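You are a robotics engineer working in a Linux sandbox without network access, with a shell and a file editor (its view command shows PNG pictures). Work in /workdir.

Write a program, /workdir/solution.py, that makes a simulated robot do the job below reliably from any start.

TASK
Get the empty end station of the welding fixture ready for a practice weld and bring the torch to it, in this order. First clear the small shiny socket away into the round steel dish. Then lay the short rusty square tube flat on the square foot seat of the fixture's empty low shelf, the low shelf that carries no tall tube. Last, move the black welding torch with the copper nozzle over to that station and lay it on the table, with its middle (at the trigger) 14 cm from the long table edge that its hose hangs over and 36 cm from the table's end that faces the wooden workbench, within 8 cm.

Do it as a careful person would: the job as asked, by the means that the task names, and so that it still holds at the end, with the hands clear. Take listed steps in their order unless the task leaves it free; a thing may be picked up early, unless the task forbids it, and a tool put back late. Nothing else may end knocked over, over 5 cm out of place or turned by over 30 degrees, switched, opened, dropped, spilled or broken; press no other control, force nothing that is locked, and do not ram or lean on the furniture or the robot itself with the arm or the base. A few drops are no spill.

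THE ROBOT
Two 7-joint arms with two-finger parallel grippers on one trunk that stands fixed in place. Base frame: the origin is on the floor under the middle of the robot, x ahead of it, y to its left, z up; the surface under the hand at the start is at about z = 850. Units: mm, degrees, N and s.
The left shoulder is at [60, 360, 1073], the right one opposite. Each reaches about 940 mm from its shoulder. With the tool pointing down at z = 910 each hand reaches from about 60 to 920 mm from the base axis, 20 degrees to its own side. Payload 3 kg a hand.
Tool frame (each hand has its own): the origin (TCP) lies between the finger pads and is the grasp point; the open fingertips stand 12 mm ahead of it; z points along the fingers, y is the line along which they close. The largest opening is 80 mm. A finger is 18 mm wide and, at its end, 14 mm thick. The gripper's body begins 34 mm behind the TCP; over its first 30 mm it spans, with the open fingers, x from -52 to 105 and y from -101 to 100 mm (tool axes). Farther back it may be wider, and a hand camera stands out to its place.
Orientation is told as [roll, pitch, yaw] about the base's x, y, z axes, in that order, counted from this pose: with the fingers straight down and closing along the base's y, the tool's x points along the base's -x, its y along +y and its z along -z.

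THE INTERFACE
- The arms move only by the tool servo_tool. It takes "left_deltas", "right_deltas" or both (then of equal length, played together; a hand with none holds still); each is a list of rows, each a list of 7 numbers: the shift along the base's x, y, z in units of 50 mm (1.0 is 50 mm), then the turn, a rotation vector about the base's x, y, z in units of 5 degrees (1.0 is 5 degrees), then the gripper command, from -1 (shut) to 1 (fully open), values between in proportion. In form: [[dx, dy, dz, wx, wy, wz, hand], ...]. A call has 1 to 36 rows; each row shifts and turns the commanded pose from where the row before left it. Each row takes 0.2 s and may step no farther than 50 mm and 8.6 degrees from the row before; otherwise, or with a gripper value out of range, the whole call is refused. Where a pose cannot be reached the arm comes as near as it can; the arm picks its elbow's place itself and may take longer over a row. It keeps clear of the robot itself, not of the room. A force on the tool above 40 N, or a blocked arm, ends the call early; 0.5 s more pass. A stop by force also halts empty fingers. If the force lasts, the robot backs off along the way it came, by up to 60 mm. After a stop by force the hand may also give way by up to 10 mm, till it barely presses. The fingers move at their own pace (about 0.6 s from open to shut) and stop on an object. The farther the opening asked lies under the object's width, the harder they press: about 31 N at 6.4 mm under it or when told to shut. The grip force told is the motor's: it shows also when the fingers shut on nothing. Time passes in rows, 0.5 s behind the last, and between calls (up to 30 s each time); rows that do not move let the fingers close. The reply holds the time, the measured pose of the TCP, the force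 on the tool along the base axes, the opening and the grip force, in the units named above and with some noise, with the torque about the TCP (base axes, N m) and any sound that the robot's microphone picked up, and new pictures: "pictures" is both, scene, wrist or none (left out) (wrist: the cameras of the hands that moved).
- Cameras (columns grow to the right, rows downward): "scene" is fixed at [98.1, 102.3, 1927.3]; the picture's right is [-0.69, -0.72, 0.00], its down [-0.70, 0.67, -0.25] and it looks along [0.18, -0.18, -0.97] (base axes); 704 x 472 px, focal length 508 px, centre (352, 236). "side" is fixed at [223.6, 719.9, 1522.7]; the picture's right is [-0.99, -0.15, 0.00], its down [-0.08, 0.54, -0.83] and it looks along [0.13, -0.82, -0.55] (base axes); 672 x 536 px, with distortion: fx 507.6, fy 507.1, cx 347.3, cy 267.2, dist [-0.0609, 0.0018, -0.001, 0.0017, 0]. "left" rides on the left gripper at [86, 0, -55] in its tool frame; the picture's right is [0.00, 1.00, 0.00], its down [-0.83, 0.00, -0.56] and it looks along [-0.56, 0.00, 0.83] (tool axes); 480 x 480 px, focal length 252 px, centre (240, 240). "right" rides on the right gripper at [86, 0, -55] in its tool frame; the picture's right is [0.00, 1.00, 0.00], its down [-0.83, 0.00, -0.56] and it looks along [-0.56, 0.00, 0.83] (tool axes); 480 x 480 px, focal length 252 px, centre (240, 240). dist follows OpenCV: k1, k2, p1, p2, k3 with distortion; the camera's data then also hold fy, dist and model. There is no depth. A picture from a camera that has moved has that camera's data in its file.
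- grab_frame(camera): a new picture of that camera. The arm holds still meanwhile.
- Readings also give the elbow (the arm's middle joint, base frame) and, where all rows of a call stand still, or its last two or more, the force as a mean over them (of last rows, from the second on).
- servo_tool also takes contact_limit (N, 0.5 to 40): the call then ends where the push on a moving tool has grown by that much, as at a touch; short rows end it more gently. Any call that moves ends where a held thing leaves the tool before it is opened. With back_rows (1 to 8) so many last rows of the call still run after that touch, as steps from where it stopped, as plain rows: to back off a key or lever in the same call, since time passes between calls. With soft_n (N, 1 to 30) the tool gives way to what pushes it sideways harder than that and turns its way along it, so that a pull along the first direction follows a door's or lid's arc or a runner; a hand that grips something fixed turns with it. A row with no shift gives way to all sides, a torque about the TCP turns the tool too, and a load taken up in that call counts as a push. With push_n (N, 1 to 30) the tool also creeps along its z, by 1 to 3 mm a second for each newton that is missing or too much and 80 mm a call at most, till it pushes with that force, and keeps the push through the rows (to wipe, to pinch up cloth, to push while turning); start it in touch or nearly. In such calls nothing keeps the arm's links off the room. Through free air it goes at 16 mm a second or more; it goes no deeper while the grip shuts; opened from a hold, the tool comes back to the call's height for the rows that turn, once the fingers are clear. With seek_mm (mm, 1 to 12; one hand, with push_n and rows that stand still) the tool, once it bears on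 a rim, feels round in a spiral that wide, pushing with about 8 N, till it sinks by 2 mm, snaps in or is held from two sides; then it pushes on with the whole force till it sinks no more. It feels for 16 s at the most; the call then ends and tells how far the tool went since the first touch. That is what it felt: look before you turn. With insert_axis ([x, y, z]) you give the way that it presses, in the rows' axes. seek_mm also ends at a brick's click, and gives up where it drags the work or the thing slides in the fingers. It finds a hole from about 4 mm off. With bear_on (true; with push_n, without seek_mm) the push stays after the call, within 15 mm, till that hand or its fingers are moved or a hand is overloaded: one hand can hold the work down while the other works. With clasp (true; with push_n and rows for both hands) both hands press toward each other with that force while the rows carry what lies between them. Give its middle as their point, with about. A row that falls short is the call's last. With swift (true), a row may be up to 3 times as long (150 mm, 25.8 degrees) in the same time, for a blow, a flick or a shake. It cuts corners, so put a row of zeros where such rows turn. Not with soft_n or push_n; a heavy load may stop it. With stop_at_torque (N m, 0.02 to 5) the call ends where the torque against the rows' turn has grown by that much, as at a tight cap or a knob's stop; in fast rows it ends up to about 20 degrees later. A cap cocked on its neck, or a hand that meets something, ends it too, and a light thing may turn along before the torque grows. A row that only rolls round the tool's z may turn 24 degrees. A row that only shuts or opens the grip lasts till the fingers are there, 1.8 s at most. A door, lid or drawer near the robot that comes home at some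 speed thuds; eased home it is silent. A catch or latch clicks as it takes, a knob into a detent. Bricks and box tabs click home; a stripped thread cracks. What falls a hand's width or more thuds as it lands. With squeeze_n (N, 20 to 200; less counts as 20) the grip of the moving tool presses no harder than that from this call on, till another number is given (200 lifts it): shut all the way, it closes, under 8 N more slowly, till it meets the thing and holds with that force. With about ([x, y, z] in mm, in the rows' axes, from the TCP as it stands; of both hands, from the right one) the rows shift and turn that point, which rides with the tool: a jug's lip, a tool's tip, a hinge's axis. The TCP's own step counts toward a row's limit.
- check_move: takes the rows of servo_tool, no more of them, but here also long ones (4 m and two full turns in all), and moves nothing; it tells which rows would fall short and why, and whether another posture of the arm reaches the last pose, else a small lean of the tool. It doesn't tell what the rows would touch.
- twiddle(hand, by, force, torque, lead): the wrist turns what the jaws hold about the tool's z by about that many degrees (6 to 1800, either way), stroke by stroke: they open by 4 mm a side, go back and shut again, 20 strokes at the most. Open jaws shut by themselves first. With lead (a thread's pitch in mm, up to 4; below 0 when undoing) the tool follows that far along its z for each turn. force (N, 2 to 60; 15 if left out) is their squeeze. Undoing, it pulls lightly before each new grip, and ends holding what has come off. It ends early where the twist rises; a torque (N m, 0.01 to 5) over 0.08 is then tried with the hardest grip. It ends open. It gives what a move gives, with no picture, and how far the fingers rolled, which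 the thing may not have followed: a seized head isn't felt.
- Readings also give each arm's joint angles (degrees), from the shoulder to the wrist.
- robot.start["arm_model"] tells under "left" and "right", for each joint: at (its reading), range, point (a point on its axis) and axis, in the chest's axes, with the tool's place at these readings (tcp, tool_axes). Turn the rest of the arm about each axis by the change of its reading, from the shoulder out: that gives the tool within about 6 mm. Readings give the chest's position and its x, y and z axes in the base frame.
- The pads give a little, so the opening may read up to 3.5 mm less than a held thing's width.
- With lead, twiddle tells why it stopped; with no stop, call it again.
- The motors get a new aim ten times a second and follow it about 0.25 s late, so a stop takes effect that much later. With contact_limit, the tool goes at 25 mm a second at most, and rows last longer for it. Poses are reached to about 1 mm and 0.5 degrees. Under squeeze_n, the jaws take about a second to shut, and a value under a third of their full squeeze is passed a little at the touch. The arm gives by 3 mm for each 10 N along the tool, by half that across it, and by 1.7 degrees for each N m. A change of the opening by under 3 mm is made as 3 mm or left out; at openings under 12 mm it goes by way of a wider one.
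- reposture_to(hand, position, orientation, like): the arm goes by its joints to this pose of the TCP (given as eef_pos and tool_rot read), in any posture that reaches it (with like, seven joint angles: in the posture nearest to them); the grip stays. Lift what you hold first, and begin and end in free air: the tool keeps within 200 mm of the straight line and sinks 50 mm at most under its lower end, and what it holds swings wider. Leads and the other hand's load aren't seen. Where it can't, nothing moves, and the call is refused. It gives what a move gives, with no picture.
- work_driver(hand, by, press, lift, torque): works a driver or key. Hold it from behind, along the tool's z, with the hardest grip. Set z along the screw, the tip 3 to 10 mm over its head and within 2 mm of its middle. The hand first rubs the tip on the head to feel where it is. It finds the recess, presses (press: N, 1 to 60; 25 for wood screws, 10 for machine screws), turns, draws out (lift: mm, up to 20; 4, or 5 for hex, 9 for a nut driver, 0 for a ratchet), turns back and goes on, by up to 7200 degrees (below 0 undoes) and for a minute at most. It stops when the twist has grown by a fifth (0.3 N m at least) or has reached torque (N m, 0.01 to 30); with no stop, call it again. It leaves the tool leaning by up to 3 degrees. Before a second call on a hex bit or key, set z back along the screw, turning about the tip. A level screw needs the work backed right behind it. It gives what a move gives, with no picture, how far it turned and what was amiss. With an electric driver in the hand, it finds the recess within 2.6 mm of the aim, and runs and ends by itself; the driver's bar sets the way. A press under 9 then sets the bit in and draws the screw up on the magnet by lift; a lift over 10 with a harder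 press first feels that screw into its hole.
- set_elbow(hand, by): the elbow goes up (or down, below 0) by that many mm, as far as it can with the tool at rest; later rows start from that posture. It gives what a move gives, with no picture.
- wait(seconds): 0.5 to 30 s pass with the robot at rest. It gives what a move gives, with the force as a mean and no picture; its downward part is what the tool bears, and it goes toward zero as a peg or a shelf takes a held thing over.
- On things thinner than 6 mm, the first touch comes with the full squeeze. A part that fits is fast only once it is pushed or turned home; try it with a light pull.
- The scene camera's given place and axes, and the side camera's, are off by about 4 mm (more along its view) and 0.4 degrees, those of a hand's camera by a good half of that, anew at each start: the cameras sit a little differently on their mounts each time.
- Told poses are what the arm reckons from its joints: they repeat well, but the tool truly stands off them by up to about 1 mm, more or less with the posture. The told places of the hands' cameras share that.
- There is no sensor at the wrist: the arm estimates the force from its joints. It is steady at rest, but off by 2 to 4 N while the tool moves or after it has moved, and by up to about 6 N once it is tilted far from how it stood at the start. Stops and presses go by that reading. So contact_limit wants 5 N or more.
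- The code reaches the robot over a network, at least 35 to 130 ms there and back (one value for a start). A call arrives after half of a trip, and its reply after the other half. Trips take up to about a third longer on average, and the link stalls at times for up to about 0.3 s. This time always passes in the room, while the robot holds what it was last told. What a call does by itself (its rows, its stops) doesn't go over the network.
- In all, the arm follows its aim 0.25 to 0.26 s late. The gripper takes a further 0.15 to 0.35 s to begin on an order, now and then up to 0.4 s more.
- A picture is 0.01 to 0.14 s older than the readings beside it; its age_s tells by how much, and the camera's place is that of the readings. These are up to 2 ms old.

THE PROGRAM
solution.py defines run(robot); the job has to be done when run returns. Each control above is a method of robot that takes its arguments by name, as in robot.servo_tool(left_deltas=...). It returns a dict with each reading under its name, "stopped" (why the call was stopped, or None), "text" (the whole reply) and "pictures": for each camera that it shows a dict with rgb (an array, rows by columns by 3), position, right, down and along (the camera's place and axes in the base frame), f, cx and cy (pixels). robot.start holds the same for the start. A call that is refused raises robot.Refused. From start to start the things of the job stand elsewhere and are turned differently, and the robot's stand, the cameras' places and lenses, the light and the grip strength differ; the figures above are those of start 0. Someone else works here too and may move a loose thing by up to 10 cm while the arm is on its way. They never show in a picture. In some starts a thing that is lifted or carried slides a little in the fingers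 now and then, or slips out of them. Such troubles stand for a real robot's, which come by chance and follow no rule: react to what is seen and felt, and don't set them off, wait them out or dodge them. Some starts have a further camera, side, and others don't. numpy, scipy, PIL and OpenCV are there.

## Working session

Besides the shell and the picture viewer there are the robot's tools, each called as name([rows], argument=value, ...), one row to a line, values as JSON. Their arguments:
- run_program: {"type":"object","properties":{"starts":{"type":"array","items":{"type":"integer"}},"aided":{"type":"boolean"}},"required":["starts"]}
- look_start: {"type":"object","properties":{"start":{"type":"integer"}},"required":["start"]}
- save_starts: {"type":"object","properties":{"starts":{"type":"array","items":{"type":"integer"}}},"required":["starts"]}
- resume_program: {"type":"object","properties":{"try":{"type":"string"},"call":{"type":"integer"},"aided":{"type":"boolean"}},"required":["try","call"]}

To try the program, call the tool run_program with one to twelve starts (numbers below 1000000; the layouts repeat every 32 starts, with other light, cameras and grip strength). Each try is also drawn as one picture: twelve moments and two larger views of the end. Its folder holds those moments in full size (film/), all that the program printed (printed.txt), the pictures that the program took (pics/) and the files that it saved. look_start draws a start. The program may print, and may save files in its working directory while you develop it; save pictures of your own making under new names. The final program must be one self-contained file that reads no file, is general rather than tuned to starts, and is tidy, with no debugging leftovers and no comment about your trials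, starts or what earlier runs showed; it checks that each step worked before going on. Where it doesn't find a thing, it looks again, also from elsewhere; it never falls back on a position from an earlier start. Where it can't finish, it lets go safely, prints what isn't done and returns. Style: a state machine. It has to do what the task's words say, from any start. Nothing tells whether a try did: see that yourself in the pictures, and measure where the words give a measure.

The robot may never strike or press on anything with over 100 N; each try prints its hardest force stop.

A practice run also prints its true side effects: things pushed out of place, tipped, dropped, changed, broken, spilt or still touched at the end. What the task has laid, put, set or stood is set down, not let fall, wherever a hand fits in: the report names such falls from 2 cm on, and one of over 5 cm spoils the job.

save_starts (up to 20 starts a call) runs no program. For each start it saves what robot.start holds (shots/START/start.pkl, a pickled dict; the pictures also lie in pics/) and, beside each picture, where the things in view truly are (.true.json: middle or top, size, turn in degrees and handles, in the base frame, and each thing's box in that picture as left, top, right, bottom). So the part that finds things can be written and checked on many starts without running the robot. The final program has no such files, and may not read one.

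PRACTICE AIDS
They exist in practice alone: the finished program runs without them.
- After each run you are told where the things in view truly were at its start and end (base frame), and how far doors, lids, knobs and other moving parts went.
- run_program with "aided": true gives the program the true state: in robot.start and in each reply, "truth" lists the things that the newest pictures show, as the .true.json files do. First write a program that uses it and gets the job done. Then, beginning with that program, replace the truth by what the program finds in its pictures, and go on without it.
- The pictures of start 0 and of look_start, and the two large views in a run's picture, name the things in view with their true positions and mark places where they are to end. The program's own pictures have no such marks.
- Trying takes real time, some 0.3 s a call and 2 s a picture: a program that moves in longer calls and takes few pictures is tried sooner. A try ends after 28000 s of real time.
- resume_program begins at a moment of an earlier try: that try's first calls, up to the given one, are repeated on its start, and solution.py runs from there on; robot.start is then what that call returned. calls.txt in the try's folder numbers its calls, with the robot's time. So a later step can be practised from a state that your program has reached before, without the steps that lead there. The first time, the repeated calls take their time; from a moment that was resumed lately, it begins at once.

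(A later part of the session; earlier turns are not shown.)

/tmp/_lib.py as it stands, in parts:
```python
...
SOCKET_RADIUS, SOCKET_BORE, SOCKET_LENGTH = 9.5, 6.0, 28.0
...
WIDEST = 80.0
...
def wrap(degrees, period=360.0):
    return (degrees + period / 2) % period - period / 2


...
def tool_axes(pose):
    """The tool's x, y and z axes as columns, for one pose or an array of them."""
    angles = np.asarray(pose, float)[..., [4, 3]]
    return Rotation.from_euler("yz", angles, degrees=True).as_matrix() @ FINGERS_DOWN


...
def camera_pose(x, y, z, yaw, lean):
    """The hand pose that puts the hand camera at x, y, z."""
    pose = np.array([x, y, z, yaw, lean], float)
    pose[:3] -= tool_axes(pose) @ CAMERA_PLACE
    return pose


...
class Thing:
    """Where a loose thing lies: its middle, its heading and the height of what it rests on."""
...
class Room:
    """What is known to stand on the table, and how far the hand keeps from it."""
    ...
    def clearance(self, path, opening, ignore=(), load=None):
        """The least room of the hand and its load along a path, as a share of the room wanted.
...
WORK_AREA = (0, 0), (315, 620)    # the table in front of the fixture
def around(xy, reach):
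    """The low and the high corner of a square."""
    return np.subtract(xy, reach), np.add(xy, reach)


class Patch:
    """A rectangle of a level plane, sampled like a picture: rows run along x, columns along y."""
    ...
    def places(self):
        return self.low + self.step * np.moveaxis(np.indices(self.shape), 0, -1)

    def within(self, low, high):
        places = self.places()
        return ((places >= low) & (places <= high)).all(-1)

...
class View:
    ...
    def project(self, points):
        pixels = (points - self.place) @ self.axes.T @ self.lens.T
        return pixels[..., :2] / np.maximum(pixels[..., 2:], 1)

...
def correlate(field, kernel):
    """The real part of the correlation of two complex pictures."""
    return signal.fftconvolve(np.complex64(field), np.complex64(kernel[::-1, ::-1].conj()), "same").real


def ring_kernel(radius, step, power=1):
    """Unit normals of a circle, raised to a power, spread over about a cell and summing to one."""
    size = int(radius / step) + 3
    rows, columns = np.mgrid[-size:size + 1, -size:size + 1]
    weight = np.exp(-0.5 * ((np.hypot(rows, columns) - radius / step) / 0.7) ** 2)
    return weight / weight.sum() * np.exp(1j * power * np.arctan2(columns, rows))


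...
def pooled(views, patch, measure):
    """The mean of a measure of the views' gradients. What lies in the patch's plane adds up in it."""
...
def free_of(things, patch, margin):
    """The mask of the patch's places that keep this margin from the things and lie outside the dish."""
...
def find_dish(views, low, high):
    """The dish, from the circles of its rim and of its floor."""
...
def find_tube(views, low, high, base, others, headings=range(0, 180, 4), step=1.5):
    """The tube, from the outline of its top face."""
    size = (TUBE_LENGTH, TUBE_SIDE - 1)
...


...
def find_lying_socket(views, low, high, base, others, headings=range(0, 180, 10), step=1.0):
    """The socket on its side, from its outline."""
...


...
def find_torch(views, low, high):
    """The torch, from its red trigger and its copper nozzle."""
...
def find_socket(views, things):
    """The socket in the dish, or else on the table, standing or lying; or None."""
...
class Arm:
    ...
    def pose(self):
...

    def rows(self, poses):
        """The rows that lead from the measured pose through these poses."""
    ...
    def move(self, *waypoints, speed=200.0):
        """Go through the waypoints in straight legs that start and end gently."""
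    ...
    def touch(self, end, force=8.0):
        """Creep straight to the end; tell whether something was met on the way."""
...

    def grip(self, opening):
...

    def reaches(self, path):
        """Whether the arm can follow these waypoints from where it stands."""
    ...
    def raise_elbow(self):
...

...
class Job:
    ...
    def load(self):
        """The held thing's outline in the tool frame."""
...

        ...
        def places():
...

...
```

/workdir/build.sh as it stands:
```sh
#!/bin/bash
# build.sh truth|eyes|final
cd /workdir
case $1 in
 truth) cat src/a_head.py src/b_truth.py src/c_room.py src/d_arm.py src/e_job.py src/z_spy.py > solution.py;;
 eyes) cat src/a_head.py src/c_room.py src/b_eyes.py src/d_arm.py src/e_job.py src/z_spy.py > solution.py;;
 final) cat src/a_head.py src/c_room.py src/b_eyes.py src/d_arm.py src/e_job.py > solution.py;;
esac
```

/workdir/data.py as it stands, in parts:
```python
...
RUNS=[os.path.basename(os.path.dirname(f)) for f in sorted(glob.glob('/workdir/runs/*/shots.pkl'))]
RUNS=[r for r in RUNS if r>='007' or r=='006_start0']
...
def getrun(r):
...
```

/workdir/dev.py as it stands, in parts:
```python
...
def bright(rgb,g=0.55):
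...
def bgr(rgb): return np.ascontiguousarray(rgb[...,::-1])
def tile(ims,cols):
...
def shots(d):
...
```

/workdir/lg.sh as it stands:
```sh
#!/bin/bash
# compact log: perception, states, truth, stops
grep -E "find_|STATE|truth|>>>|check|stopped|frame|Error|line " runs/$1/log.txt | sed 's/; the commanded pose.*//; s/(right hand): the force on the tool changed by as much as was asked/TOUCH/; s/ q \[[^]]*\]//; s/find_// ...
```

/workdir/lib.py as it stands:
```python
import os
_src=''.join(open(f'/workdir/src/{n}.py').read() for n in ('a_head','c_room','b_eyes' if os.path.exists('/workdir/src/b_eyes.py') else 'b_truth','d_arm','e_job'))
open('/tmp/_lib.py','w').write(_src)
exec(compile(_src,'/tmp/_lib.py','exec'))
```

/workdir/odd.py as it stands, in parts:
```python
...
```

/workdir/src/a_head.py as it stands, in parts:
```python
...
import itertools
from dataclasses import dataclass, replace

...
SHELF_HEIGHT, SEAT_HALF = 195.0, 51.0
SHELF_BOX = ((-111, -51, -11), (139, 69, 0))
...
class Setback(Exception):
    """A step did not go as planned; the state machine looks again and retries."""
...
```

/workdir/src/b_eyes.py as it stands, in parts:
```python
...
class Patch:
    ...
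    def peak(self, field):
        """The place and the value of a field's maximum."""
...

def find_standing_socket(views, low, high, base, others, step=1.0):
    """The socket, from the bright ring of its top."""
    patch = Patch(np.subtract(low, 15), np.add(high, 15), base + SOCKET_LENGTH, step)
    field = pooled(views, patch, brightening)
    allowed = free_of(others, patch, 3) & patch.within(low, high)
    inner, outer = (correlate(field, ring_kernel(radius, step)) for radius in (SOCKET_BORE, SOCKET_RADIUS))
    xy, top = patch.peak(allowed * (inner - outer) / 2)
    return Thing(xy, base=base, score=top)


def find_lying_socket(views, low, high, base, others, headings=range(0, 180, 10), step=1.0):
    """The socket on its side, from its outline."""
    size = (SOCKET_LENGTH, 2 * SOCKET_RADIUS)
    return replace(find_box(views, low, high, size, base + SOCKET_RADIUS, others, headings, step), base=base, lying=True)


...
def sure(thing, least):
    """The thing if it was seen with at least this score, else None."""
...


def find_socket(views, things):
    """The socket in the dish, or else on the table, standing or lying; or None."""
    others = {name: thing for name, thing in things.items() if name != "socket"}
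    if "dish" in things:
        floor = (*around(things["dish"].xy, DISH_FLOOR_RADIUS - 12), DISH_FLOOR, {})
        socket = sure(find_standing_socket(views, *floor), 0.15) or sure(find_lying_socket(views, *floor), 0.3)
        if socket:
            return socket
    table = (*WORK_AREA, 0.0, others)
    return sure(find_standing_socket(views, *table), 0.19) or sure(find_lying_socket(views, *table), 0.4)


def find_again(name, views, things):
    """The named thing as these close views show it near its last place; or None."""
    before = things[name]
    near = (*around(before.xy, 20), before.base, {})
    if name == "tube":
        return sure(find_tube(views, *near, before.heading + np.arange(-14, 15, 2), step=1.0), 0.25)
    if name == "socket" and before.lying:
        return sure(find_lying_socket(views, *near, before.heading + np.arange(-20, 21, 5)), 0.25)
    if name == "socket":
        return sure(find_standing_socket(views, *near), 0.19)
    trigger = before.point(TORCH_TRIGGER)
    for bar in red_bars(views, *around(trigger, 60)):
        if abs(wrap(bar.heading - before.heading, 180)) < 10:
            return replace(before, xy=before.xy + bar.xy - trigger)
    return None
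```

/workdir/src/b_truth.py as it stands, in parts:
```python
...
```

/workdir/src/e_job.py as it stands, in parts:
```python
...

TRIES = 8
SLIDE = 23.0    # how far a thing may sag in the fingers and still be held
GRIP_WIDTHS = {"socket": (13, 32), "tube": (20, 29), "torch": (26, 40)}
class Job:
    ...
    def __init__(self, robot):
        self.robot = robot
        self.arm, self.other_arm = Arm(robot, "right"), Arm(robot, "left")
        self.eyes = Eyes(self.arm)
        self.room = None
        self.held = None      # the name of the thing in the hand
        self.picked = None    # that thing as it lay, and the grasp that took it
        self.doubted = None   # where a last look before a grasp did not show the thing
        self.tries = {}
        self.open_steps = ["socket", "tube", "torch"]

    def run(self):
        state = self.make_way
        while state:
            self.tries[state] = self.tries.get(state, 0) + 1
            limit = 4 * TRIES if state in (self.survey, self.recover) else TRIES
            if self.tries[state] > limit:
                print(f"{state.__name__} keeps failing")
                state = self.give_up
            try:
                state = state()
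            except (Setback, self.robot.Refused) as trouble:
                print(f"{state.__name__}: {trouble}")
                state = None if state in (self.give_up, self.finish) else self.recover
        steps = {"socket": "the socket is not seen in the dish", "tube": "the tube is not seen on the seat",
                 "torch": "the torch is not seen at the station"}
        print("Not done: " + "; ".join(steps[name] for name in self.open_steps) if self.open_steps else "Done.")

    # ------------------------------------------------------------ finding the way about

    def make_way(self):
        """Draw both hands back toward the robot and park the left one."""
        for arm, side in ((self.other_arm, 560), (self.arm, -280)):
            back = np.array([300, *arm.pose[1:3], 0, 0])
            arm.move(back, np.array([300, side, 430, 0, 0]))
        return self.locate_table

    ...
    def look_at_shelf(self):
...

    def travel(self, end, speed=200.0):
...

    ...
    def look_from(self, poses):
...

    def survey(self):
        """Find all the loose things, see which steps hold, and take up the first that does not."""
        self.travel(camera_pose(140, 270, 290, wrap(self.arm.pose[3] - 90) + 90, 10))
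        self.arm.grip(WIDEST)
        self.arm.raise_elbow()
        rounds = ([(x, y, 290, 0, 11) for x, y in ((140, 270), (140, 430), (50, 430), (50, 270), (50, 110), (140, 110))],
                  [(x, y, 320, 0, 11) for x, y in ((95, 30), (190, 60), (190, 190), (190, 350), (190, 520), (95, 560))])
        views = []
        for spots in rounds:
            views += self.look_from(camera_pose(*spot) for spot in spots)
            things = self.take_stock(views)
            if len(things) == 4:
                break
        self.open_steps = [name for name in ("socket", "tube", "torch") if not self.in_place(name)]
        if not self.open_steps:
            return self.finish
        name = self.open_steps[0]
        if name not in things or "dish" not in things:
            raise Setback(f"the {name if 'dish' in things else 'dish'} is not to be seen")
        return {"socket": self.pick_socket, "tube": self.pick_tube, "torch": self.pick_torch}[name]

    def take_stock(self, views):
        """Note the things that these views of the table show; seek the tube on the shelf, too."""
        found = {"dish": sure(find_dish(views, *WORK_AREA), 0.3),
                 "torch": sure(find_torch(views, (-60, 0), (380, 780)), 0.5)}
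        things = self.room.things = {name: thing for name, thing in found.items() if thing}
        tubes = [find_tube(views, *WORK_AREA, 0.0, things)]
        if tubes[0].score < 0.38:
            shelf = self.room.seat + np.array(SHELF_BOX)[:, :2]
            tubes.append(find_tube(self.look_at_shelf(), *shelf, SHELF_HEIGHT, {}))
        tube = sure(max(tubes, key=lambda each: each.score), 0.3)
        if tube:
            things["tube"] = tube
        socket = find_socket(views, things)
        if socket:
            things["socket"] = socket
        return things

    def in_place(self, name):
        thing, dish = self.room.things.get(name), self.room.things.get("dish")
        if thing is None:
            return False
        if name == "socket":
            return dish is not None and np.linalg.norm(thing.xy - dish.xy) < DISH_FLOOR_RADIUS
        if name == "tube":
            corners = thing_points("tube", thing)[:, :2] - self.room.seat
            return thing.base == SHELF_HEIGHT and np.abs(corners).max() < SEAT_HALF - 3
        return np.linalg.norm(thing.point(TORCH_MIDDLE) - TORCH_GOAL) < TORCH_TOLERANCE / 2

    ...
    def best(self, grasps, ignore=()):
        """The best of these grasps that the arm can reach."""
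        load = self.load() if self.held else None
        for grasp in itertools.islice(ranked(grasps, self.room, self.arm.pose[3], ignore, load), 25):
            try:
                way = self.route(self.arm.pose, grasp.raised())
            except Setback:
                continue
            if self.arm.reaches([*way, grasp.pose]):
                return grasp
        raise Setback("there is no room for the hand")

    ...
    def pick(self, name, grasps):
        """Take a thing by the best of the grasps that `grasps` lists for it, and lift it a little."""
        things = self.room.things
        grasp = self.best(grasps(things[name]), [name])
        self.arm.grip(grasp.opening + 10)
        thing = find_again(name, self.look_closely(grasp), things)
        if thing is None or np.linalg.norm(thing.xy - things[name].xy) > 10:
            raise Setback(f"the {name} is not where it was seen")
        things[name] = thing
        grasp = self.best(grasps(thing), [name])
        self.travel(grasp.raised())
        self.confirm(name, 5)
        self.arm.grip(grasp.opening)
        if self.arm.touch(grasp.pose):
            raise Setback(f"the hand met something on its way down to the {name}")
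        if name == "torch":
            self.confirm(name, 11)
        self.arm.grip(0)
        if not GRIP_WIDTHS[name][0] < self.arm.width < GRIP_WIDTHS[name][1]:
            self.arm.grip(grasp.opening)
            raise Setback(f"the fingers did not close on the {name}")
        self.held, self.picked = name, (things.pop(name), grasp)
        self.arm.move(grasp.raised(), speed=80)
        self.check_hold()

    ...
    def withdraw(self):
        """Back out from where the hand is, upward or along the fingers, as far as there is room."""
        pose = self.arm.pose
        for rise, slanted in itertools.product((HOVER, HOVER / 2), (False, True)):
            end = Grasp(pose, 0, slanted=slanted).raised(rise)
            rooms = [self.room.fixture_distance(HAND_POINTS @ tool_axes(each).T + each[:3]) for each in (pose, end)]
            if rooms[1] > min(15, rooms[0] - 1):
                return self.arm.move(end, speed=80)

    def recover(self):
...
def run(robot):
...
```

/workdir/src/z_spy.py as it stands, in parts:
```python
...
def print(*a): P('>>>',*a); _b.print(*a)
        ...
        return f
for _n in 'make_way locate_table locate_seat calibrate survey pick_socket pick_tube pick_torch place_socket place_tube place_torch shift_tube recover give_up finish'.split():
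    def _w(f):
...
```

View /workdir/v/a.png

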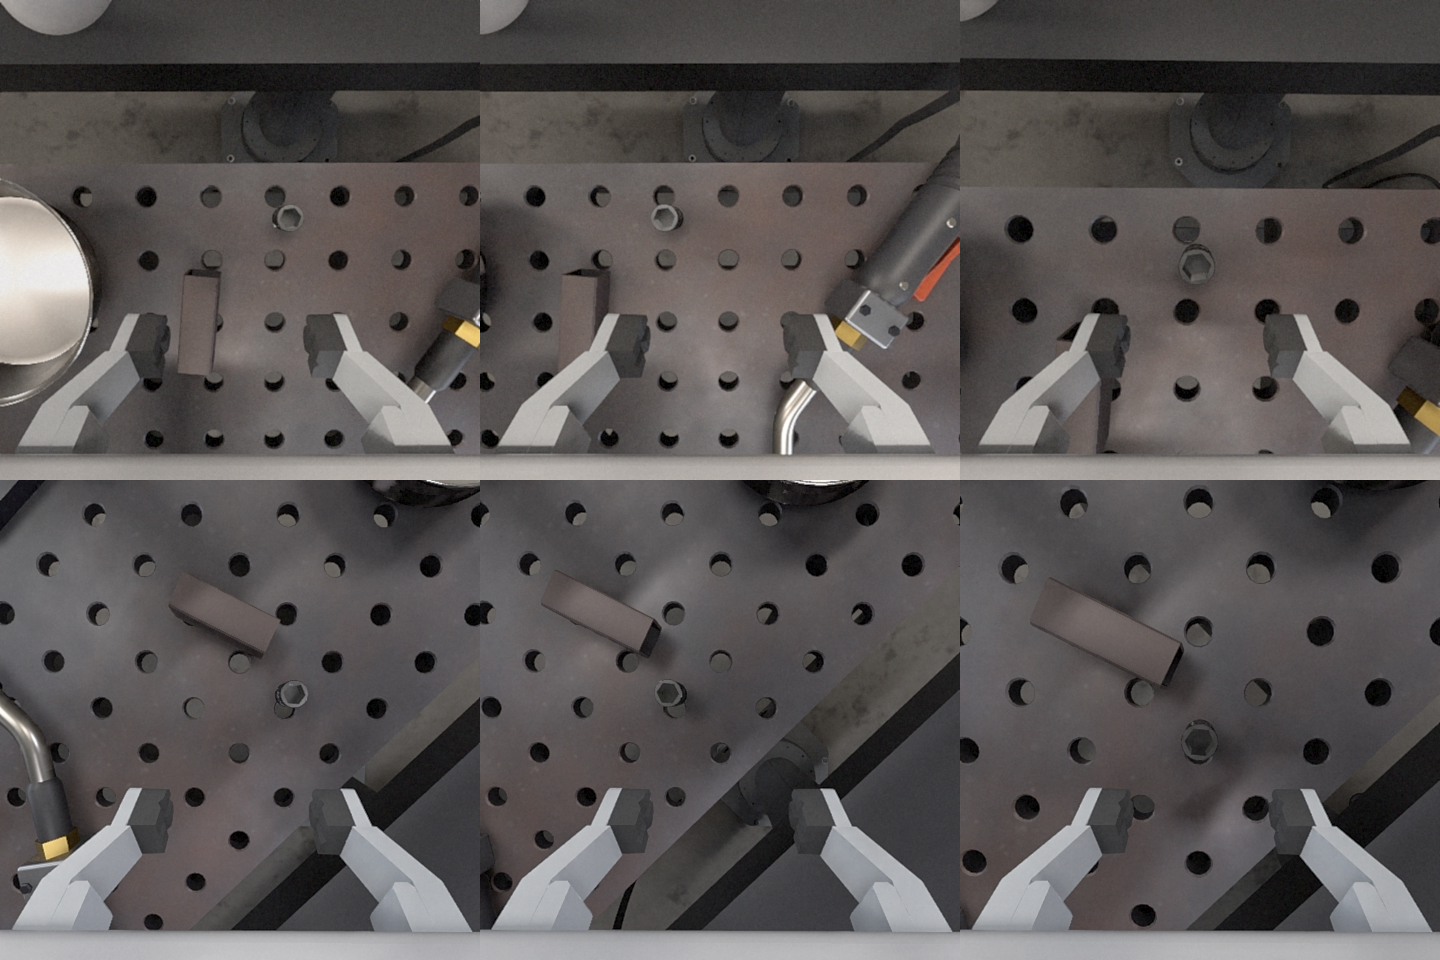

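```bash
cd /workdir && cat > t_a.py <<'E'
import pickle
S=pickle.load(open('runs/009_start50/shots.pkl','rb')); print(len(S),[s['tag'][:3] for s in S[:50]])
import os
os.rename('runs/009_start50/shots.pkl','/tmp/shots50_full.pkl'); pickle.dump(S[:44],open('runs/009_start50/shots.pkl','wb'))
E
python t_a.py; rm -f /tmp/shots50_full.pkl; rm -rf runs/009_start50/pics; du -sh runs; ./lg.sh 009_start50 | sed -n 20,50p
cat > t_a.py <<'E'
from data import *
ims=[]
for r,idx in (('009_start50',range(19,31)),('009_start34',range(19,29))):
    S,G=getrun(r)
    for i in idx:
        s=S[i]; so=s['T']['socket']; uv=s['view'].project(np.array([*so.xy,9.5]))
        if (uv>30).all() and (uv<450).all():
            u,v=uv.astype(int); im=cv2.resize(bgr(bright(s['pic']['rgb'][v-30:v+30,u-30:u+30],.7)),None,fx=4,fy=4,interpolation=cv2.INTER_CUBIC); cv2.putText(im,str(i),(3,15),0,.5,(0,255,0),1); ims.append(im)
    print(so,so.tilt)
cv2.imwrite('v/a.png',tile(ims,6))
E
timeout 300 python -u t_a.py
```

```text
391 ['loc', 'loc', 'loc', 'loc', 'cal', 'cal', 'cal', 'cal', 'cal', 'cal', 'sur', 'sur', 'sur', 'sur', 'sur', 'sur', 'odd', 'odd', 'odd', 'sur', 'sur', 'sur', 'sur', 'sur', 'sur', 'sur', 'sur', 'sur', 'sur', 'sur', 'sur', 'sur', 'sur', 'sur', 'sur', 'sur', 'sur', 'sur', 'sur', 'sur', 'sur', 'sur', 'sur', 'sur', 'sur', 'sur', 'sur', 'sur', 'sur', 'sur']
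530M	runs
 standing_socket 1 ([164.8, 265.3], 0.0, 0.0, '0.37')
 truth so [158.0, 289.0, 56.0] -96.0 0
 truth so [131.0, 276.0, 86.0] -176.0 28
 truth so [103.0, 257.0, 118.0] 94.0 56
 truth so [102.0, 257.0, 40.0] 94.0 56
 truth so [49.0, 270.0, 8.0] 95.0 90
STATE survey
 dish 6 ([85.5, 127.0], 0.0, 0.0, '0.43')
 torch 6 ([56.0, 491.9], -46.9, 0.0, '0.91')
 tube 6 ([101.3, 346.2], 84.0, 0.0, '0.45')
 standing_socket 6 ([41.2, 77.4], 0.0, 14.0, '0.08')
 lying_socket 6 ([39.3, 77.4], 140.0, 14.0, '0.10')
 standing_socket 6 ([281.2, 360.9], 0.0, 0.0, '0.11')
 lying_socket 6 ([48.1, 270.9], 0.0, 0.0, '0.30')
 dish 12 ([85.7, 127.0], 0.0, 0.0, '0.42')
 torch 12 ([55.4, 492.6], -47.0, 0.0, '0.93')
 tube 12 ([101.7, 346.1], 84.0, 0.0, '0.41')
 standing_socket 12 ([135.4, 170.1], 0.0, 14.0, '0.08')
 lying_socket 12 ([36.1, 81.0], 130.0, 14.0, '0.08')
 standing_socket 12 ([280.4, 361.1], 0.0, 0.0, '0.09')
 lying_socket 12 ([48.1, 270.9], 0.0, 0.0, '0.28')
>>> survey: the socket is not to be seen
STATE recover
STATE survey
 dish 6 ([85.6, 127.2], 0.0, 0.0, '0.43')
 torch 6 ([56.1, 491.9], -46.8, 0.0, '0.91')
 tube 6 ([101.4, 346.5], 84.0, 0.0, '0.45')
 standing_socket 6 ([135.3, 170.9], 0.0, 14.0, '0.10')
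 lying_socket 6 ([39.5, 77.6], 140.0, 14.0, '0.10')
 standing_socket 6 ([27.3, 560.7], 0.0, 0.0, '0.11')
 lying_socket 6 ([48.3, 271.0], 0.0, 0.0, '0.31')
Thing(xy=array([ 49., 270.]), heading=95.0, base=-5.0, score=0, lying=True) 90
Thing(xy=array([100., 332.]), heading=86.0, base=-2.0, score=0, lying=True) 90
```

View /workdir/v/a.png

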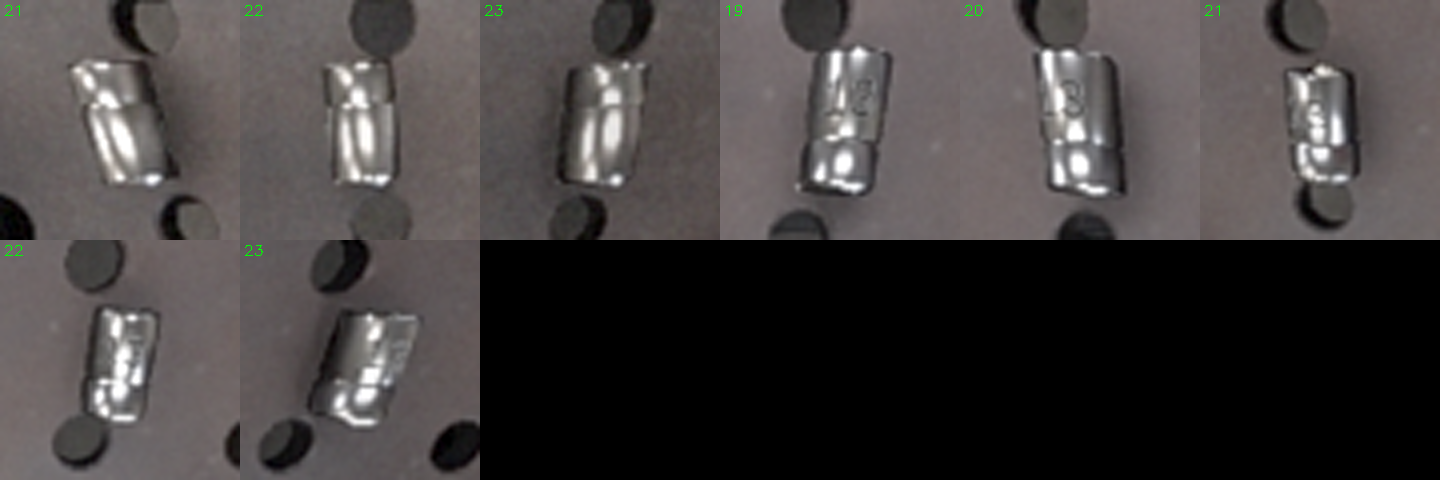

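```bash
cd /workdir && cat > t_b.py <<'E'
from data import *
import sys
def variants(views,low,high,base,others,truth,step=1.0):
    patch = Patch(np.subtract(low, 15), np.add(high, 15), base + SOCKET_LENGTH, step)
    fb = pooled(views, patch, brightening); fe=pooled(views,patch,edges)
    allowed = free_of(others, patch, 3) & patch.within(low, high)
    inner, outer = (correlate(fb, ring_kernel(radius, step)) for radius in (SOCKET_BORE, SOCKET_RADIUS))
    ei,eo=(correlate(fe, ring_kernel(radius, step,2)) for radius in (SOCKET_BORE, SOCKET_RADIUS))
    p=lambda a:np.maximum(a,0)
    V={'old':(inner-outer)/2,'g':np.sqrt(p(inner)*p(-outer)),'ie':np.sqrt(p(inner)*p(eo)),'ee':np.sqrt(p(ei)*p(eo)),'3':np.sqrt(p(inner)*p((eo-outer)/2)),}
    near=np.linalg.norm(patch.places()-truth,axis=-1)
    return {k:((v*allowed*(near<4)).max(),(v*allowed*(near>9)).max()) for k,v in V.items()}
for r in RUNS[int(sys.argv[1])::2]:
    S,G=getrun(r)
    for g in G:
        tag=g[0]['tag']; T=g[-1]['T']; so=T['socket']
        others={k:v for k,v in T.items() if k!='socket' and v.base<50}
        indish=np.linalg.norm(so.xy-T['dish'].xy)<60
        def show(lbl,d): print(r[4:],g[0]['i'],lbl,' '.join('%s %.2f/%.2f'%(k,*v) for k,v in d.items()))
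        if tag=='survey' and len(g)>=6:
            vs=[s['view'] for s in g[:6]]
            l=find_lying_socket(vs,*WORK_AREA,0.0,others)
            print(r[4:],g[0]['i'],'LYING %.2f'%l.score,l.xy.round(),so.xy.round(),so.lying)
            if so.lying: continue
            if indish: show('dish',variants(vs,*around(T['dish'].xy,50),14,{},so.xy))
            else: show('table',variants(vs,*WORK_AREA,0,others,so.xy))
        elif tag in('pick_socket','odd'):
            for part in (g[:2],g[2:3]):
                if part:
                    so=part[-1]['T']['socket']
                    show('close%d'%len(part),variants([s['view'] for s in part],*around(so.xy,45),0,{},so.xy))
E
(timeout 550 python -u t_b.py 0 > /tmp/b0.txt 2>&1 &); timeout 550 python -u t_b.py 1 > /tmp/b1.txt 2>&1; sleep 20; cat /tmp/b0.txt /tmp/b1.txt > /tmp/b.txt; grep LYING /tmp/b.txt | sort -k4 | awk '{print}' | tail -8; for k in table dish close2 close1; do grep " $k " /tmp/b.txt | python -c "
import sys,re,numpy as np
L=[l for l in sys.stdin]; A=np.array([[float(x) for x in re.findall(r'\d\.\d\d',l)] for l in L])
print('$k',len(L)); 
for j,n in enumerate(['old','g','ie','ee','3']): print('  ',n,'true',np.sort(A[:,2*j])[:5],'false',np.sort(A[:,2*j+1])[-5:])
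"; done
```

```text
start39 9 LYING 0.17 [287. 389.] [240. 109.] False
start45 10 LYING 0.18 [ 42. 329.] [ 42. 331.] False
start56 41 LYING 0.18 [294. 240.] [146.  72.] False
start0 40 LYING 0.18 [295. 250.] [97. 91.] False
start47 57 LYING 0.18 [298. 241.] [145.  74.] False
start41 9 LYING 0.25 [110. 339.] [111. 341.] False
start50 19 LYING 0.30 [ 48. 271.] [ 49. 270.] True
start34 19 LYING 0.34 [100. 333.] [100. 332.] True
table 16
   old true [0.02 0.24 0.34 0.35 0.36] false [0.13 0.14 0.14 0.14 0.46]
   g true [0.01 0.24 0.34 0.35 0.35] false [0.09 0.1  0.11 0.11 0.46]
   ie true [0.   0.27 0.39 0.4  0.4 ] false [0.28 0.28 0.29 0.29 0.51]
   ee true [0.01 0.36 0.43 0.44 0.47] false [0.3  0.3  0.31 0.32 0.55]
   3 true [0.   0.26 0.37 0.37 0.38] false [0.13 0.14 0.14 0.15 0.48]
dish 33
   old true [0.21 0.21 0.22 0.22 0.22] false [0.09 0.09 0.09 0.09 0.1 ]
   g true [0.09 0.11 0.12 0.12 0.12] false [0.08 0.09 0.09 0.09 0.09]
   ie true [0.28 0.28 0.29 0.29 0.29] false [0.11 0.11 0.11 0.12 0.13]
   ee true [0.31 0.31 0.32 0.32 0.32] false [0.12 0.13 0.13 0.13 0.14]
   3 true [0.21 0.22 0.22 0.22 0.22] false [0.08 0.08 0.08 0.08 0.09]
close2 16
   old true [0.3  0.32 0.33 0.37 0.39] false [0.15 0.16 0.16 0.17 0.17]
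   g true [0.3  0.3  0.31 0.31 0.39] false [0.11 0.11 0.11 0.13 0.16]
   ie true [0.33 0.4  0.4  0.44 0.45] false [0.23 0.24 0.25 0.31 0.31]
   ee true [0.35 0.44 0.44 0.47 0.48] false [0.25 0.26 0.29 0.29 0.3 ]
   3 true [0.31 0.36 0.38 0.4  0.4 ] false [0.12 0.13 0.14 0.14 0.17]
close1 16
   old true [0.   0.   0.   0.08 0.17] false [0.25 0.26 0.28 0.3  0.35]
   g true [0. 0. 0. 0. 0.] false [0.14 0.14 0.14 0.2  0.3 ]
   ie true [0.   0.   0.   0.07 0.34] false [0.25 0.33 0.39 0.4  0.42]
   ee true [0.   0.   0.   0.08 0.39] false [0.27 0.35 0.41 0.44 0.45]
   3 true [0.   0.   0.   0.07 0.26] false [0.15 0.16 0.17 0.19 0.31]
```

```bash
cd /workdir && grep -E "close1" /tmp/b.txt; grep " table " /tmp/b.txt | cut -c1-120
```

```text
start0 15 close1 old 0.18/0.26 g 0.00/0.14 ie 0.52/0.25 ee 0.59/0.26 3 0.30/0.15
start39 15 close1 old 0.44/0.16 g 0.40/0.14 ie 0.55/0.19 ee 0.60/0.20 3 0.48/0.12
start41 15 close1 old 0.08/0.12 g 0.07/0.06 ie 0.07/0.20 ee 0.08/0.18 3 0.07/0.09
start41 24 close1 old 0.45/0.16 g 0.43/0.14 ie 0.53/0.25 ee 0.60/0.22 3 0.48/0.12
start47 15 close1 old 0.50/0.18 g 0.49/0.14 ie 0.57/0.18 ee 0.63/0.16 3 0.53/0.12
start63 27 close1 old 0.47/0.25 g 0.44/0.10 ie 0.54/0.24 ee 0.59/0.27 3 0.49/0.13
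start63 36 close1 old 0.48/0.25 g 0.46/0.12 ie 0.55/0.25 ee 0.60/0.27 3 0.51/0.13
start45 16 close1 old 0.17/0.25 g 0.12/0.10 ie 0.34/0.40 ee 0.39/0.44 3 0.26/0.16
start45 25 close1 old 0.61/0.30 g 0.61/0.13 ie 0.64/0.39 ee 0.66/0.41 3 0.62/0.17
start35 15 close1 old 0.37/0.15 g 0.30/0.14 ie 0.40/0.17 ee 0.45/0.15 3 0.34/0.11
start4 15 close1 old 0.00/0.08 g 0.00/0.04 ie 0.00/0.06 ee 0.00/0.06 3 0.00/0.04
start44 15 close1 old 0.00/0.08 g 0.00/0.06 ie 0.00/0.08 ee 0.00/0.09 3 0.00/0.05
start44 24 close1 old 0.00/0.00 g 0.00/0.00 ie 0.00/0.00 ee 0.00/0.00 3 0.00/0.00
start56 15 close1 old 0.32/0.20 g 0.24/0.20 ie 0.45/0.15 ee 0.51/0.18 3 0.36/0.14
start34 16 close1 old 0.24/0.28 g 0.00/0.11 ie 0.38/0.42 ee 0.42/0.45 3 0.26/0.19
start50 16 close1 old 0.37/0.35 g 0.36/0.30 ie 0.44/0.33 ee 0.49/0.35 3 0.40/0.31
start0 9 table old 0.48/0.10 g 0.48/0.09 ie 0.51/0.21 ee 0.56/0.21 3 0.49/0.11
start39 9 table old 0.54/0.14 g 0.54/0.11 ie 0.58/0.26 ee 0.62/0.28 3 0.56/0.13
start41 9 table old 0.44/0.11 g 0.43/0.08 ie 0.51/0.28 ee 0.55/0.30 3 0.47/0.12
start41 18 table old 0.49/0.12 g 0.48/0.08 ie 0.56/0.27 ee 0.62/0.29 3 0.52/0.11
start47 9 table old 0.46/0.14 g 0.45/0.09 ie 0.53/0.29 ee 0.58/0.31 3 0.49/0.14
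start63 9 table old 0.02/0.46 g 0.01/0.46 ie 0.00/0.51 ee 0.01/0.55 3 0.00/0.48
start63 30 table old 0.34/0.11 g 0.34/0.08 ie 0.40/0.27 ee 0.47/0.29 3 0.37/0.11
start45 10 table old 0.36/0.12 g 0.35/0.07 ie 0.40/0.25 ee 0.44/0.28 3 0.38/0.13
start45 19 table old 0.35/0.13 g 0.35/0.07 ie 0.39/0.27 ee 0.43/0.29 3 0.37/0.14
start35 9 table old 0.43/0.13 g 0.42/0.10 ie 0.52/0.29 ee 0.56/0.32 3 0.47/0.15
start4 9 table old 0.36/0.14 g 0.36/0.09 ie 0.43/0.23 ee 0.53/0.25 3 0.39/0.13
start44 9 table old 0.43/0.12 g 0.42/0.09 ie 0.48/0.24 ee 0.53/0.27 3 0.45/0.12
start44 18 table old 0.24/0.12 g 0.24/0.08 ie 0.27/0.24 ee 0.36/0.27 3 0.26/0.13
start56 9 table old 0.43/0.11 g 0.43/0.09 ie 0.49/0.27 ee 0.51/0.30 3 0.46/0.11
start34 10 table old 0.49/0.12 g 0.48/0.08 ie 0.54/0.28 ee 0.57/0.30 3 0.51/0.13
start50 10 table old 0.53/0.11 g 0.53/0.11 ie 0.58/0.26 ee 0.63/0.28 3 0.56/0.13
```

```bash
cd /workdir && cat > t_a.py <<'E'
from dev import *
from lib import *
C=[];rows=[]
for n in range(32):
    s,T,c=load(n); C.append(c)
    rows.append([*(np.array(T[k]['centre'][:2])-c[:2] for k in ('socket','steel parts dish','rusty tube end','welding torch'))])
C=np.array(C); print(C.min(0),C.max(0)); R=np.array(rows); print(R.min(0),R.max(0))
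for spot in [(140,430,290),(50,430,290),(95,30,320),(190,60,320),(190,190,320),(190,350,320),(190,520,320),(150,470,320),(80,520,320),(180,330,320),(130,460,320),(60,520,320)]:
    p=camera_pose(*spot,0,11); w=p[:3]-207*tool_axes(p)[:,2]
    d=np.linalg.norm(w+C+[0,0,850]-[60,-360,1073],axis=1); print(spot,d.min().round(),d.max().round())
E
python t_a.py
```

```text
[ 250. -500.    0.] [ 350. -250.    0.]
[[ 17. 109.]
 [ 62.  58.]
 [ 21. 225.]
 [ 96. 478.]] [[244. 369.]
 [179. 150.]
 [221. 346.]
 [113. 504.]]
(140, 430, 290) 566.0 727.0
(50, 430, 290) 499.0 676.0
(95, 30, 320) 460.0 550.0
(190, 60, 320) 545.0 640.0
(190, 190, 320) 547.0 667.0
(190, 350, 320) 583.0 731.0
(190, 520, 320) 664.0 833.0
(150, 470, 320) 606.0 771.0
(80, 520, 320) 587.0 772.0
(180, 330, 320) 568.0 713.0
(130, 460, 320) 586.0 752.0
(60, 520, 320) 574.0 763.0
```

```bash
cd /workdir && cat > t_a.py <<'E'
from dev import *
from lib import *
def wd(p,c):
    a=tool_axes(p)[:,2]; o=p[:3]+c+[0,0,850]-207*a-[60,-360,1073]; ax=o@a; return np.hypot(ax,np.sqrt(o@o-ax*ax)-88)
s,T,c=load(2); print(c,wd(np.array([263,477.7,249.6,0,11]),c))
C=[load(n)[2] for n in range(32)]
print(np.array(C)[:,:2].astype(int).tolist())
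for nm,p in [('s1',camera_pose(140,430,290,0,11)),('seat1',camera_pose(20,330,480,0,0)),('seat2',camera_pose(110,180,420,0,0)),('seat4',camera_pose(110,280,420,0,0)),('seat5',camera_pose(60,450,450,0,0)),('cal2',camera_pose(110,330,290,0,15)),('cal3',camera_pose(150,330,300,90,15)),('cal4',camera_pose(230,300,320,180,10)),('shelf',camera_pose(296,282,370,180,38)),('place',np.array([396,232,250,180,27.])),('place0',np.array([396,232,250,0,-27.])),('torch',np.array([26,535,17,150,0.]))]:
    d=[wd(p,c) for c in C]; print(nm,round(min(d)),round(max(d)),np.argmax(d))
E
python t_a.py
```

```text
[ 300. -300.    0.] 718.3979494876623
[[250, -350], [300, -300], [300, -300], [300, -300], [350, -350], [350, -350], [300, -400], [250, -250], [350, -350], [250, -500], [250, -350], [300, -450], [350, -350], [300, -450], [350, -350], [300, -300], [250, -450], [300, -300], [250, -450], [250, -450], [250, -450], [300, -450], [250, -450], [250, -450], [250, -500], [350, -350], [300, -450], [300, -400], [300, -300], [250, -400], [350, -350], [250, -350]]
s1 492 648 4
seat1 487 602 7
seat2 460 557 4
seat4 475 592 4
seat5 529 680 7
cal2 433 577 4
cal3 433 612 7
cal4 340 480 7
shelf 326 471 4
place 456 586 4
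place0 456 586 4
torch 362 592 7
```

```bash
cd /workdir && python - <<'E'
import re
p='src/b_eyes.py'; s=open(p).read()
old=s[s.index('def find_standing_socket'):s.index('def find_lying_socket')]
new='''def find_standing_socket(views, low, high, base, others, step=1.0):
    """The socket, from the ring of its top: dark within, and mostly brighter than what is round it."""
    patch = Patch(np.subtract(low, 15), np.add(high, 15), base + SOCKET_LENGTH, step)
    rising, outlines = pooled(views, patch, brightening), pooled(views, patch, edges)
    inner, outer = (correlate(rising, ring_kernel(radius, step)) for radius in (SOCKET_BORE, SOCKET_RADIUS))
    outline = correlate(outlines, ring_kernel(SOCKET_RADIUS, step, 2))
    score = np.sqrt(np.maximum(inner, 0) * np.maximum(outline - outer, 0) / 2)
    xy, top = patch.peak(score * free_of(others, patch, 3) * patch.within(low, high))
    return Thing(xy, base=base, score=top)


'''
s=s.replace(old,new)
s=s.replace('''sure(find_standing_socket(views, *floor), 0.15) or sure(find_lying_socket(views, *floor), 0.3)''','''sure(find_standing_socket(views, *floor), 0.15) or sure(find_lying_socket(views, *floor), 0.17)''')
s=s.replace('''sure(find_standing_socket(views, *table), 0.19) or sure(find_lying_socket(views, *table), 0.4)''','''sure(find_standing_socket(views, *table), 0.2) or sure(find_lying_socket(views, *table), 0.22)''')
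s=s.replace('''before.heading + np.arange(-20, 21, 5)), 0.25)''','''before.heading + np.arange(-20, 21, 5)), 0.2)''')
s=s.replace('''return sure(find_standing_socket(views, *near), 0.19)''','''return sure(find_standing_socket(views, *near), 0.2)''')
open(p,'w').write(s)

p='src/e_job.py'; s=open(p).read()
old=s[s.index('    def survey(self):'):s.index('    def take_stock')]
new='''    def survey(self):
        """Find all the loose things, see which steps hold, and take up the first that does not."""
        self.travel(camera_pose(140, 270, 290, wrap(self.arm.pose[3] - 90) + 90, 10))
        self.arm.grip(WIDEST)
        self.arm.raise_elbow()
        for spots in SURVEY_ROUNDS:
            things = self.take_stock(self.look_from(camera_pose(*spot) for spot in spots))
            if len(things) == 4:
                break
        self.open_steps = [name for name in STEPS if not self.in_place(name)]
        if not self.open_steps:
            return self.finish
        name = self.open_steps[0]
        if name not in things or "dish" not in things:
            return self.search
        return {"socket": self.pick_socket, "tube": self.pick_tube, "torch": self.pick_torch}[name]

'''
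print(old)
E
```

```text
    def survey(self):
        """Find all the loose things, see which steps hold, and take up the first that does not."""
        self.travel(camera_pose(140, 270, 290, wrap(self.arm.pose[3] - 90) + 90, 10))
        self.arm.grip(WIDEST)
        self.arm.raise_elbow()
        rounds = ([(x, y, 290, 0, 11) for x, y in ((140, 270), (140, 430), (50, 430), (50, 270), (50, 110), (140, 110))],
                  [(x, y, 320, 0, 11) for x, y in ((95, 30), (190, 60), (190, 190), (190, 350), (190, 520), (95, 560))])
        views = []
        for spots in rounds:
            views += self.look_from(camera_pose(*spot) for spot in spots)
            things = self.take_stock(views)
            if len(things) == 4:
                break
        self.open_steps = [name for name in ("socket", "tube", "torch") if not self.in_place(name)]
        if not self.open_steps:
            return self.finish
        name = self.open_steps[0]
        if name not in things or "dish" not in things:
            raise Setback(f"the {name if 'dish' in things else 'dish'} is not to be seen")
        return {"socket": self.pick_socket, "tube": self.pick_tube, "torch": self.pick_torch}[name]
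```

```bash
cd /workdir && python - <<'E'
p='src/e_job.py'; s=open(p).read()
old=s[s.index('    def survey(self):'):s.index('    def in_place')]
new='''    def survey(self):
        """Find all the loose things, see which steps hold, and take up the first that does not."""
        self.travel(camera_pose(140, 270, 290, wrap(self.arm.pose[3] - 90) + 90, 10))
        self.arm.grip(WIDEST)
        self.arm.raise_elbow()
        self.room.things = things = {}
        for z, yaw, spots in SURVEY_ROUNDS:
            self.take_stock(self.look_from(camera_pose(x, y, z, yaw, 11) for x, y in spots))
            if len(things) == 4:
                break
        self.open_steps = [name for name in STEPS if not self.in_place(name)]
        if not self.open_steps:
            return self.finish
        if "dish" not in things or self.open_steps[0] not in things:
            return self.miss
        return {"socket": self.pick_socket, "tube": self.pick_tube, "torch": self.pick_torch}[self.open_steps[0]]

    def miss(self):
        print(f"the {self.open_steps[0] if 'dish' in self.room.things else 'dish'} is not to be seen")
        return self.survey

    def take_stock(self, views):
        """Seek the things not yet found in these views of the table."""
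        things = self.room.things
        finders = {"dish": lambda: sure(find_dish(views, *WORK_AREA), 0.3),
                   "torch": lambda: sure(find_torch(views, (-60, 0), (380, 780)), 0.5),
                   "tube": lambda: self.seek_tube(views),
                   "socket": lambda: find_socket(views, things)}
        for name, finder in finders.items():
            thing = things.get(name) or finder()
            if thing:
                things[name] = thing

    def seek_tube(self, views):
        """The tube on the table, or else on the shelf; or None."""
        tubes = [find_tube(views, *WORK_AREA, 0.0, self.room.things)]
        if tubes[0].score < 0.38:
            shelf = self.room.seat + np.array(SHELF_BOX)[:, :2]
            tubes.append(find_tube(self.look_at_shelf(), *shelf, SHELF_HEIGHT, {}))
        return sure(max(tubes, key=lambda tube: tube.score), 0.3)

'''
s=s.replace(old,new)
s=s.replace('''TRIES = 8
''','''STEPS = {"socket": "in the dish", "tube": "on the seat", "torch": "at the station"}
SURVEY_ROUNDS = [  # the camera's height, the hand's yaw, and the places from which the camera looks
    (290, 0, ((140, 270), (140, 430), (50, 430), (50, 270), (50, 110), (140, 110))),
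    (320, 0, ((180, 30), (30, 30), (30, 190), (190, 190), (180, 340), (30, 350), (60, 510))),
    (270, 90, ((60, 430), (60, 290), (170, 330), (190, 170), (60, 140), (70, 10), (190, 10)))]
TRIES = 8
''')
s=s.replace('''        self.open_steps = ["socket", "tube", "torch"]
''','''        self.failed = []      # the poses of grasps that came to nothing
        self.open_steps = list(STEPS)
''')
old=s[s.index('    def run(self):'):s.index('    # ------------------------------------------------------------ finding the way about')]
new='''    def run(self):
        limits = {self.survey: 4 * TRIES, self.recover: 4 * TRIES, self.miss: 2}
        tries = Counter()
        state = self.make_way
        while state:
            tries[state] += 1
            if tries[state] > limits.get(state, TRIES):
                print(f"too many times in the state {state.__name__}")
                state = self.give_up
            try:
                state = state()
            except (Setback, self.robot.Refused) as trouble:
                print(f"{state.__name__}: {trouble}")
                state = None if state in (self.give_up, self.finish) else self.recover
        undone = "; ".join(f"the {name} is not seen {STEPS[name]}" for name in self.open_steps)
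        print(f"Not done: {undone}." if undone else "Done.")

'''
s=s.replace(old,new).replace("        self.tries = {}\n","")
s=s.replace('''        load = self.load() if self.held else None
        for grasp in itertools.islice(''','''        load = self.load() if self.held else None
        for grasp in grasps:
            grasp.penalty += 0.5 * sum(np.abs(grasp.pose - pose).max() < 12 for pose in self.failed)
        for grasp in itertools.islice(''')
s=s.replace('''        if self.arm.touch(grasp.pose):
            raise''','''        if self.arm.touch(grasp.pose):
            self.failed.append(grasp.pose)
            raise''')
s=s.replace('''            self.arm.grip(grasp.opening)
            raise Setback(f"the fingers''','''            self.arm.grip(grasp.opening)
            self.failed.append(grasp.pose)
            raise Setback(f"the fingers''')
s=s.replace('''            if rooms[1] > min(15, rooms[0] - 1):
                return self.arm.move(end, speed=80)
''','''            if rooms[1] > min(15, rooms[0] - 1) and self.arm.reaches([end]):
                return self.arm.move(end, speed=80)
''')
open(p,'w').write(s)
p='src/a_head.py'; s=open(p).read()
s=s.replace("from dataclasses","from collections import Counter\nfrom dataclasses")
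open(p,'w').write(s)
E
cat > t_a.py <<'E'
from dev import *
from lib import *
def wd(p,c):
    a=tool_axes(p)[:,2]; o=p[:3]+c+[0,0,850]-207*a-[60,-360,1073]; ax=o@a; return np.hypot(ax,np.sqrt(o@o-ax*ax)-88)
C=[load(n)[2] for n in range(32)]
R=Room(np.array([-240,90,223.]),np.array([396,232.]))
for z,yaw,spots in SURVEY_ROUNDS:
    for x,y in spots:
        p=camera_pose(x,y,z,yaw,11); d=[wd(p,c) for c in C]; print(x,y,z,round(min(d)),round(max(d)),round(R.clearance([p],80),2))
E
python t_a.py
```

```text
140 270 290 433 567 2.0
140 430 290 492 648 2.0
50 430 290 427 596 2.0
50 270 290 361 495 2.0
50 110 290 344 439 2.0
140 110 290 418 517 1.79
180 30 320 467 556 0.42
30 30 320 349 427 2.0
30 190 320 352 461 2.0
190 190 320 478 593 0.02
180 340 320 501 642 1.9
30 350 320 392 537 2.0
60 510 320 494 674 2.0
60 430 270 434 643 2.0
60 290 270 336 522 2.0
170 330 270 428 605 2.0
190 170 270 368 511 1.37
60 140 270 263 404 2.0
70 10 270 248 349 2.0
190 10 270 342 450 2.0
```

```bash
cd /workdir && python - <<'E'
p='src/e_job.py'; s=open(p).read()
old=s[s.index('SURVEY_ROUNDS = ['):s.index('TRIES = 8')]
new='''SURVEY_ROUNDS = [  # the camera's height, the hand's yaw and lean, and the places from which the camera looks
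    ((290, 0, 11), ((140, 270), (140, 430), (50, 430), (50, 270), (50, 110), (140, 110))),
    ((310, 0, 3), ((170, 30), (10, 30), (10, 190), (170, 190), (170, 340), (10, 350), (50, 510))),
    ((270, 90, 11), ((60, 430), (60, 290), (170, 330), (185, 170), (60, 140), (70, 10), (185, 10)))]
'''
s=s.replace(old,new)
s=s.replace('''        for z, yaw, spots in SURVEY_ROUNDS:
            self.take_stock(self.look_from(camera_pose(x, y, z, yaw, 11) for x, y in spots))''','''        for bearing, spots in SURVEY_ROUNDS:
            self.take_stock(self.look_from(camera_pose(*spot, *bearing) for spot in spots))''')
open(p,'w').write(s)
E
sed -i 's/for z,yaw,spots in SURVEY_ROUNDS/for (z,yaw,l),spots in SURVEY_ROUNDS/; s/camera_pose(x,y,z,yaw,11)/camera_pose(x,y,z,yaw,l)/' t_a.py; python t_a.py | tail -14
sed -i "s/recover give_up finish'/recover give_up finish miss'/" src/z_spy.py
./build.sh eyes; cat odd.py >> solution.py
```

```text
170 30 310 437 525 1.79
10 30 310 316 390 2.0
10 190 310 318 427 2.0
170 190 310 439 555 1.98
170 340 310 473 615 2.0
10 350 310 362 515 2.0
50 510 310 474 660 2.0
60 430 270 434 643 2.0
60 290 270 336 522 2.0
170 330 270 428 605 2.0
185 170 270 364 507 1.37
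60 140 270 263 404 2.0
70 10 270 248 349 2.0
185 10 270 338 445 2.0
```

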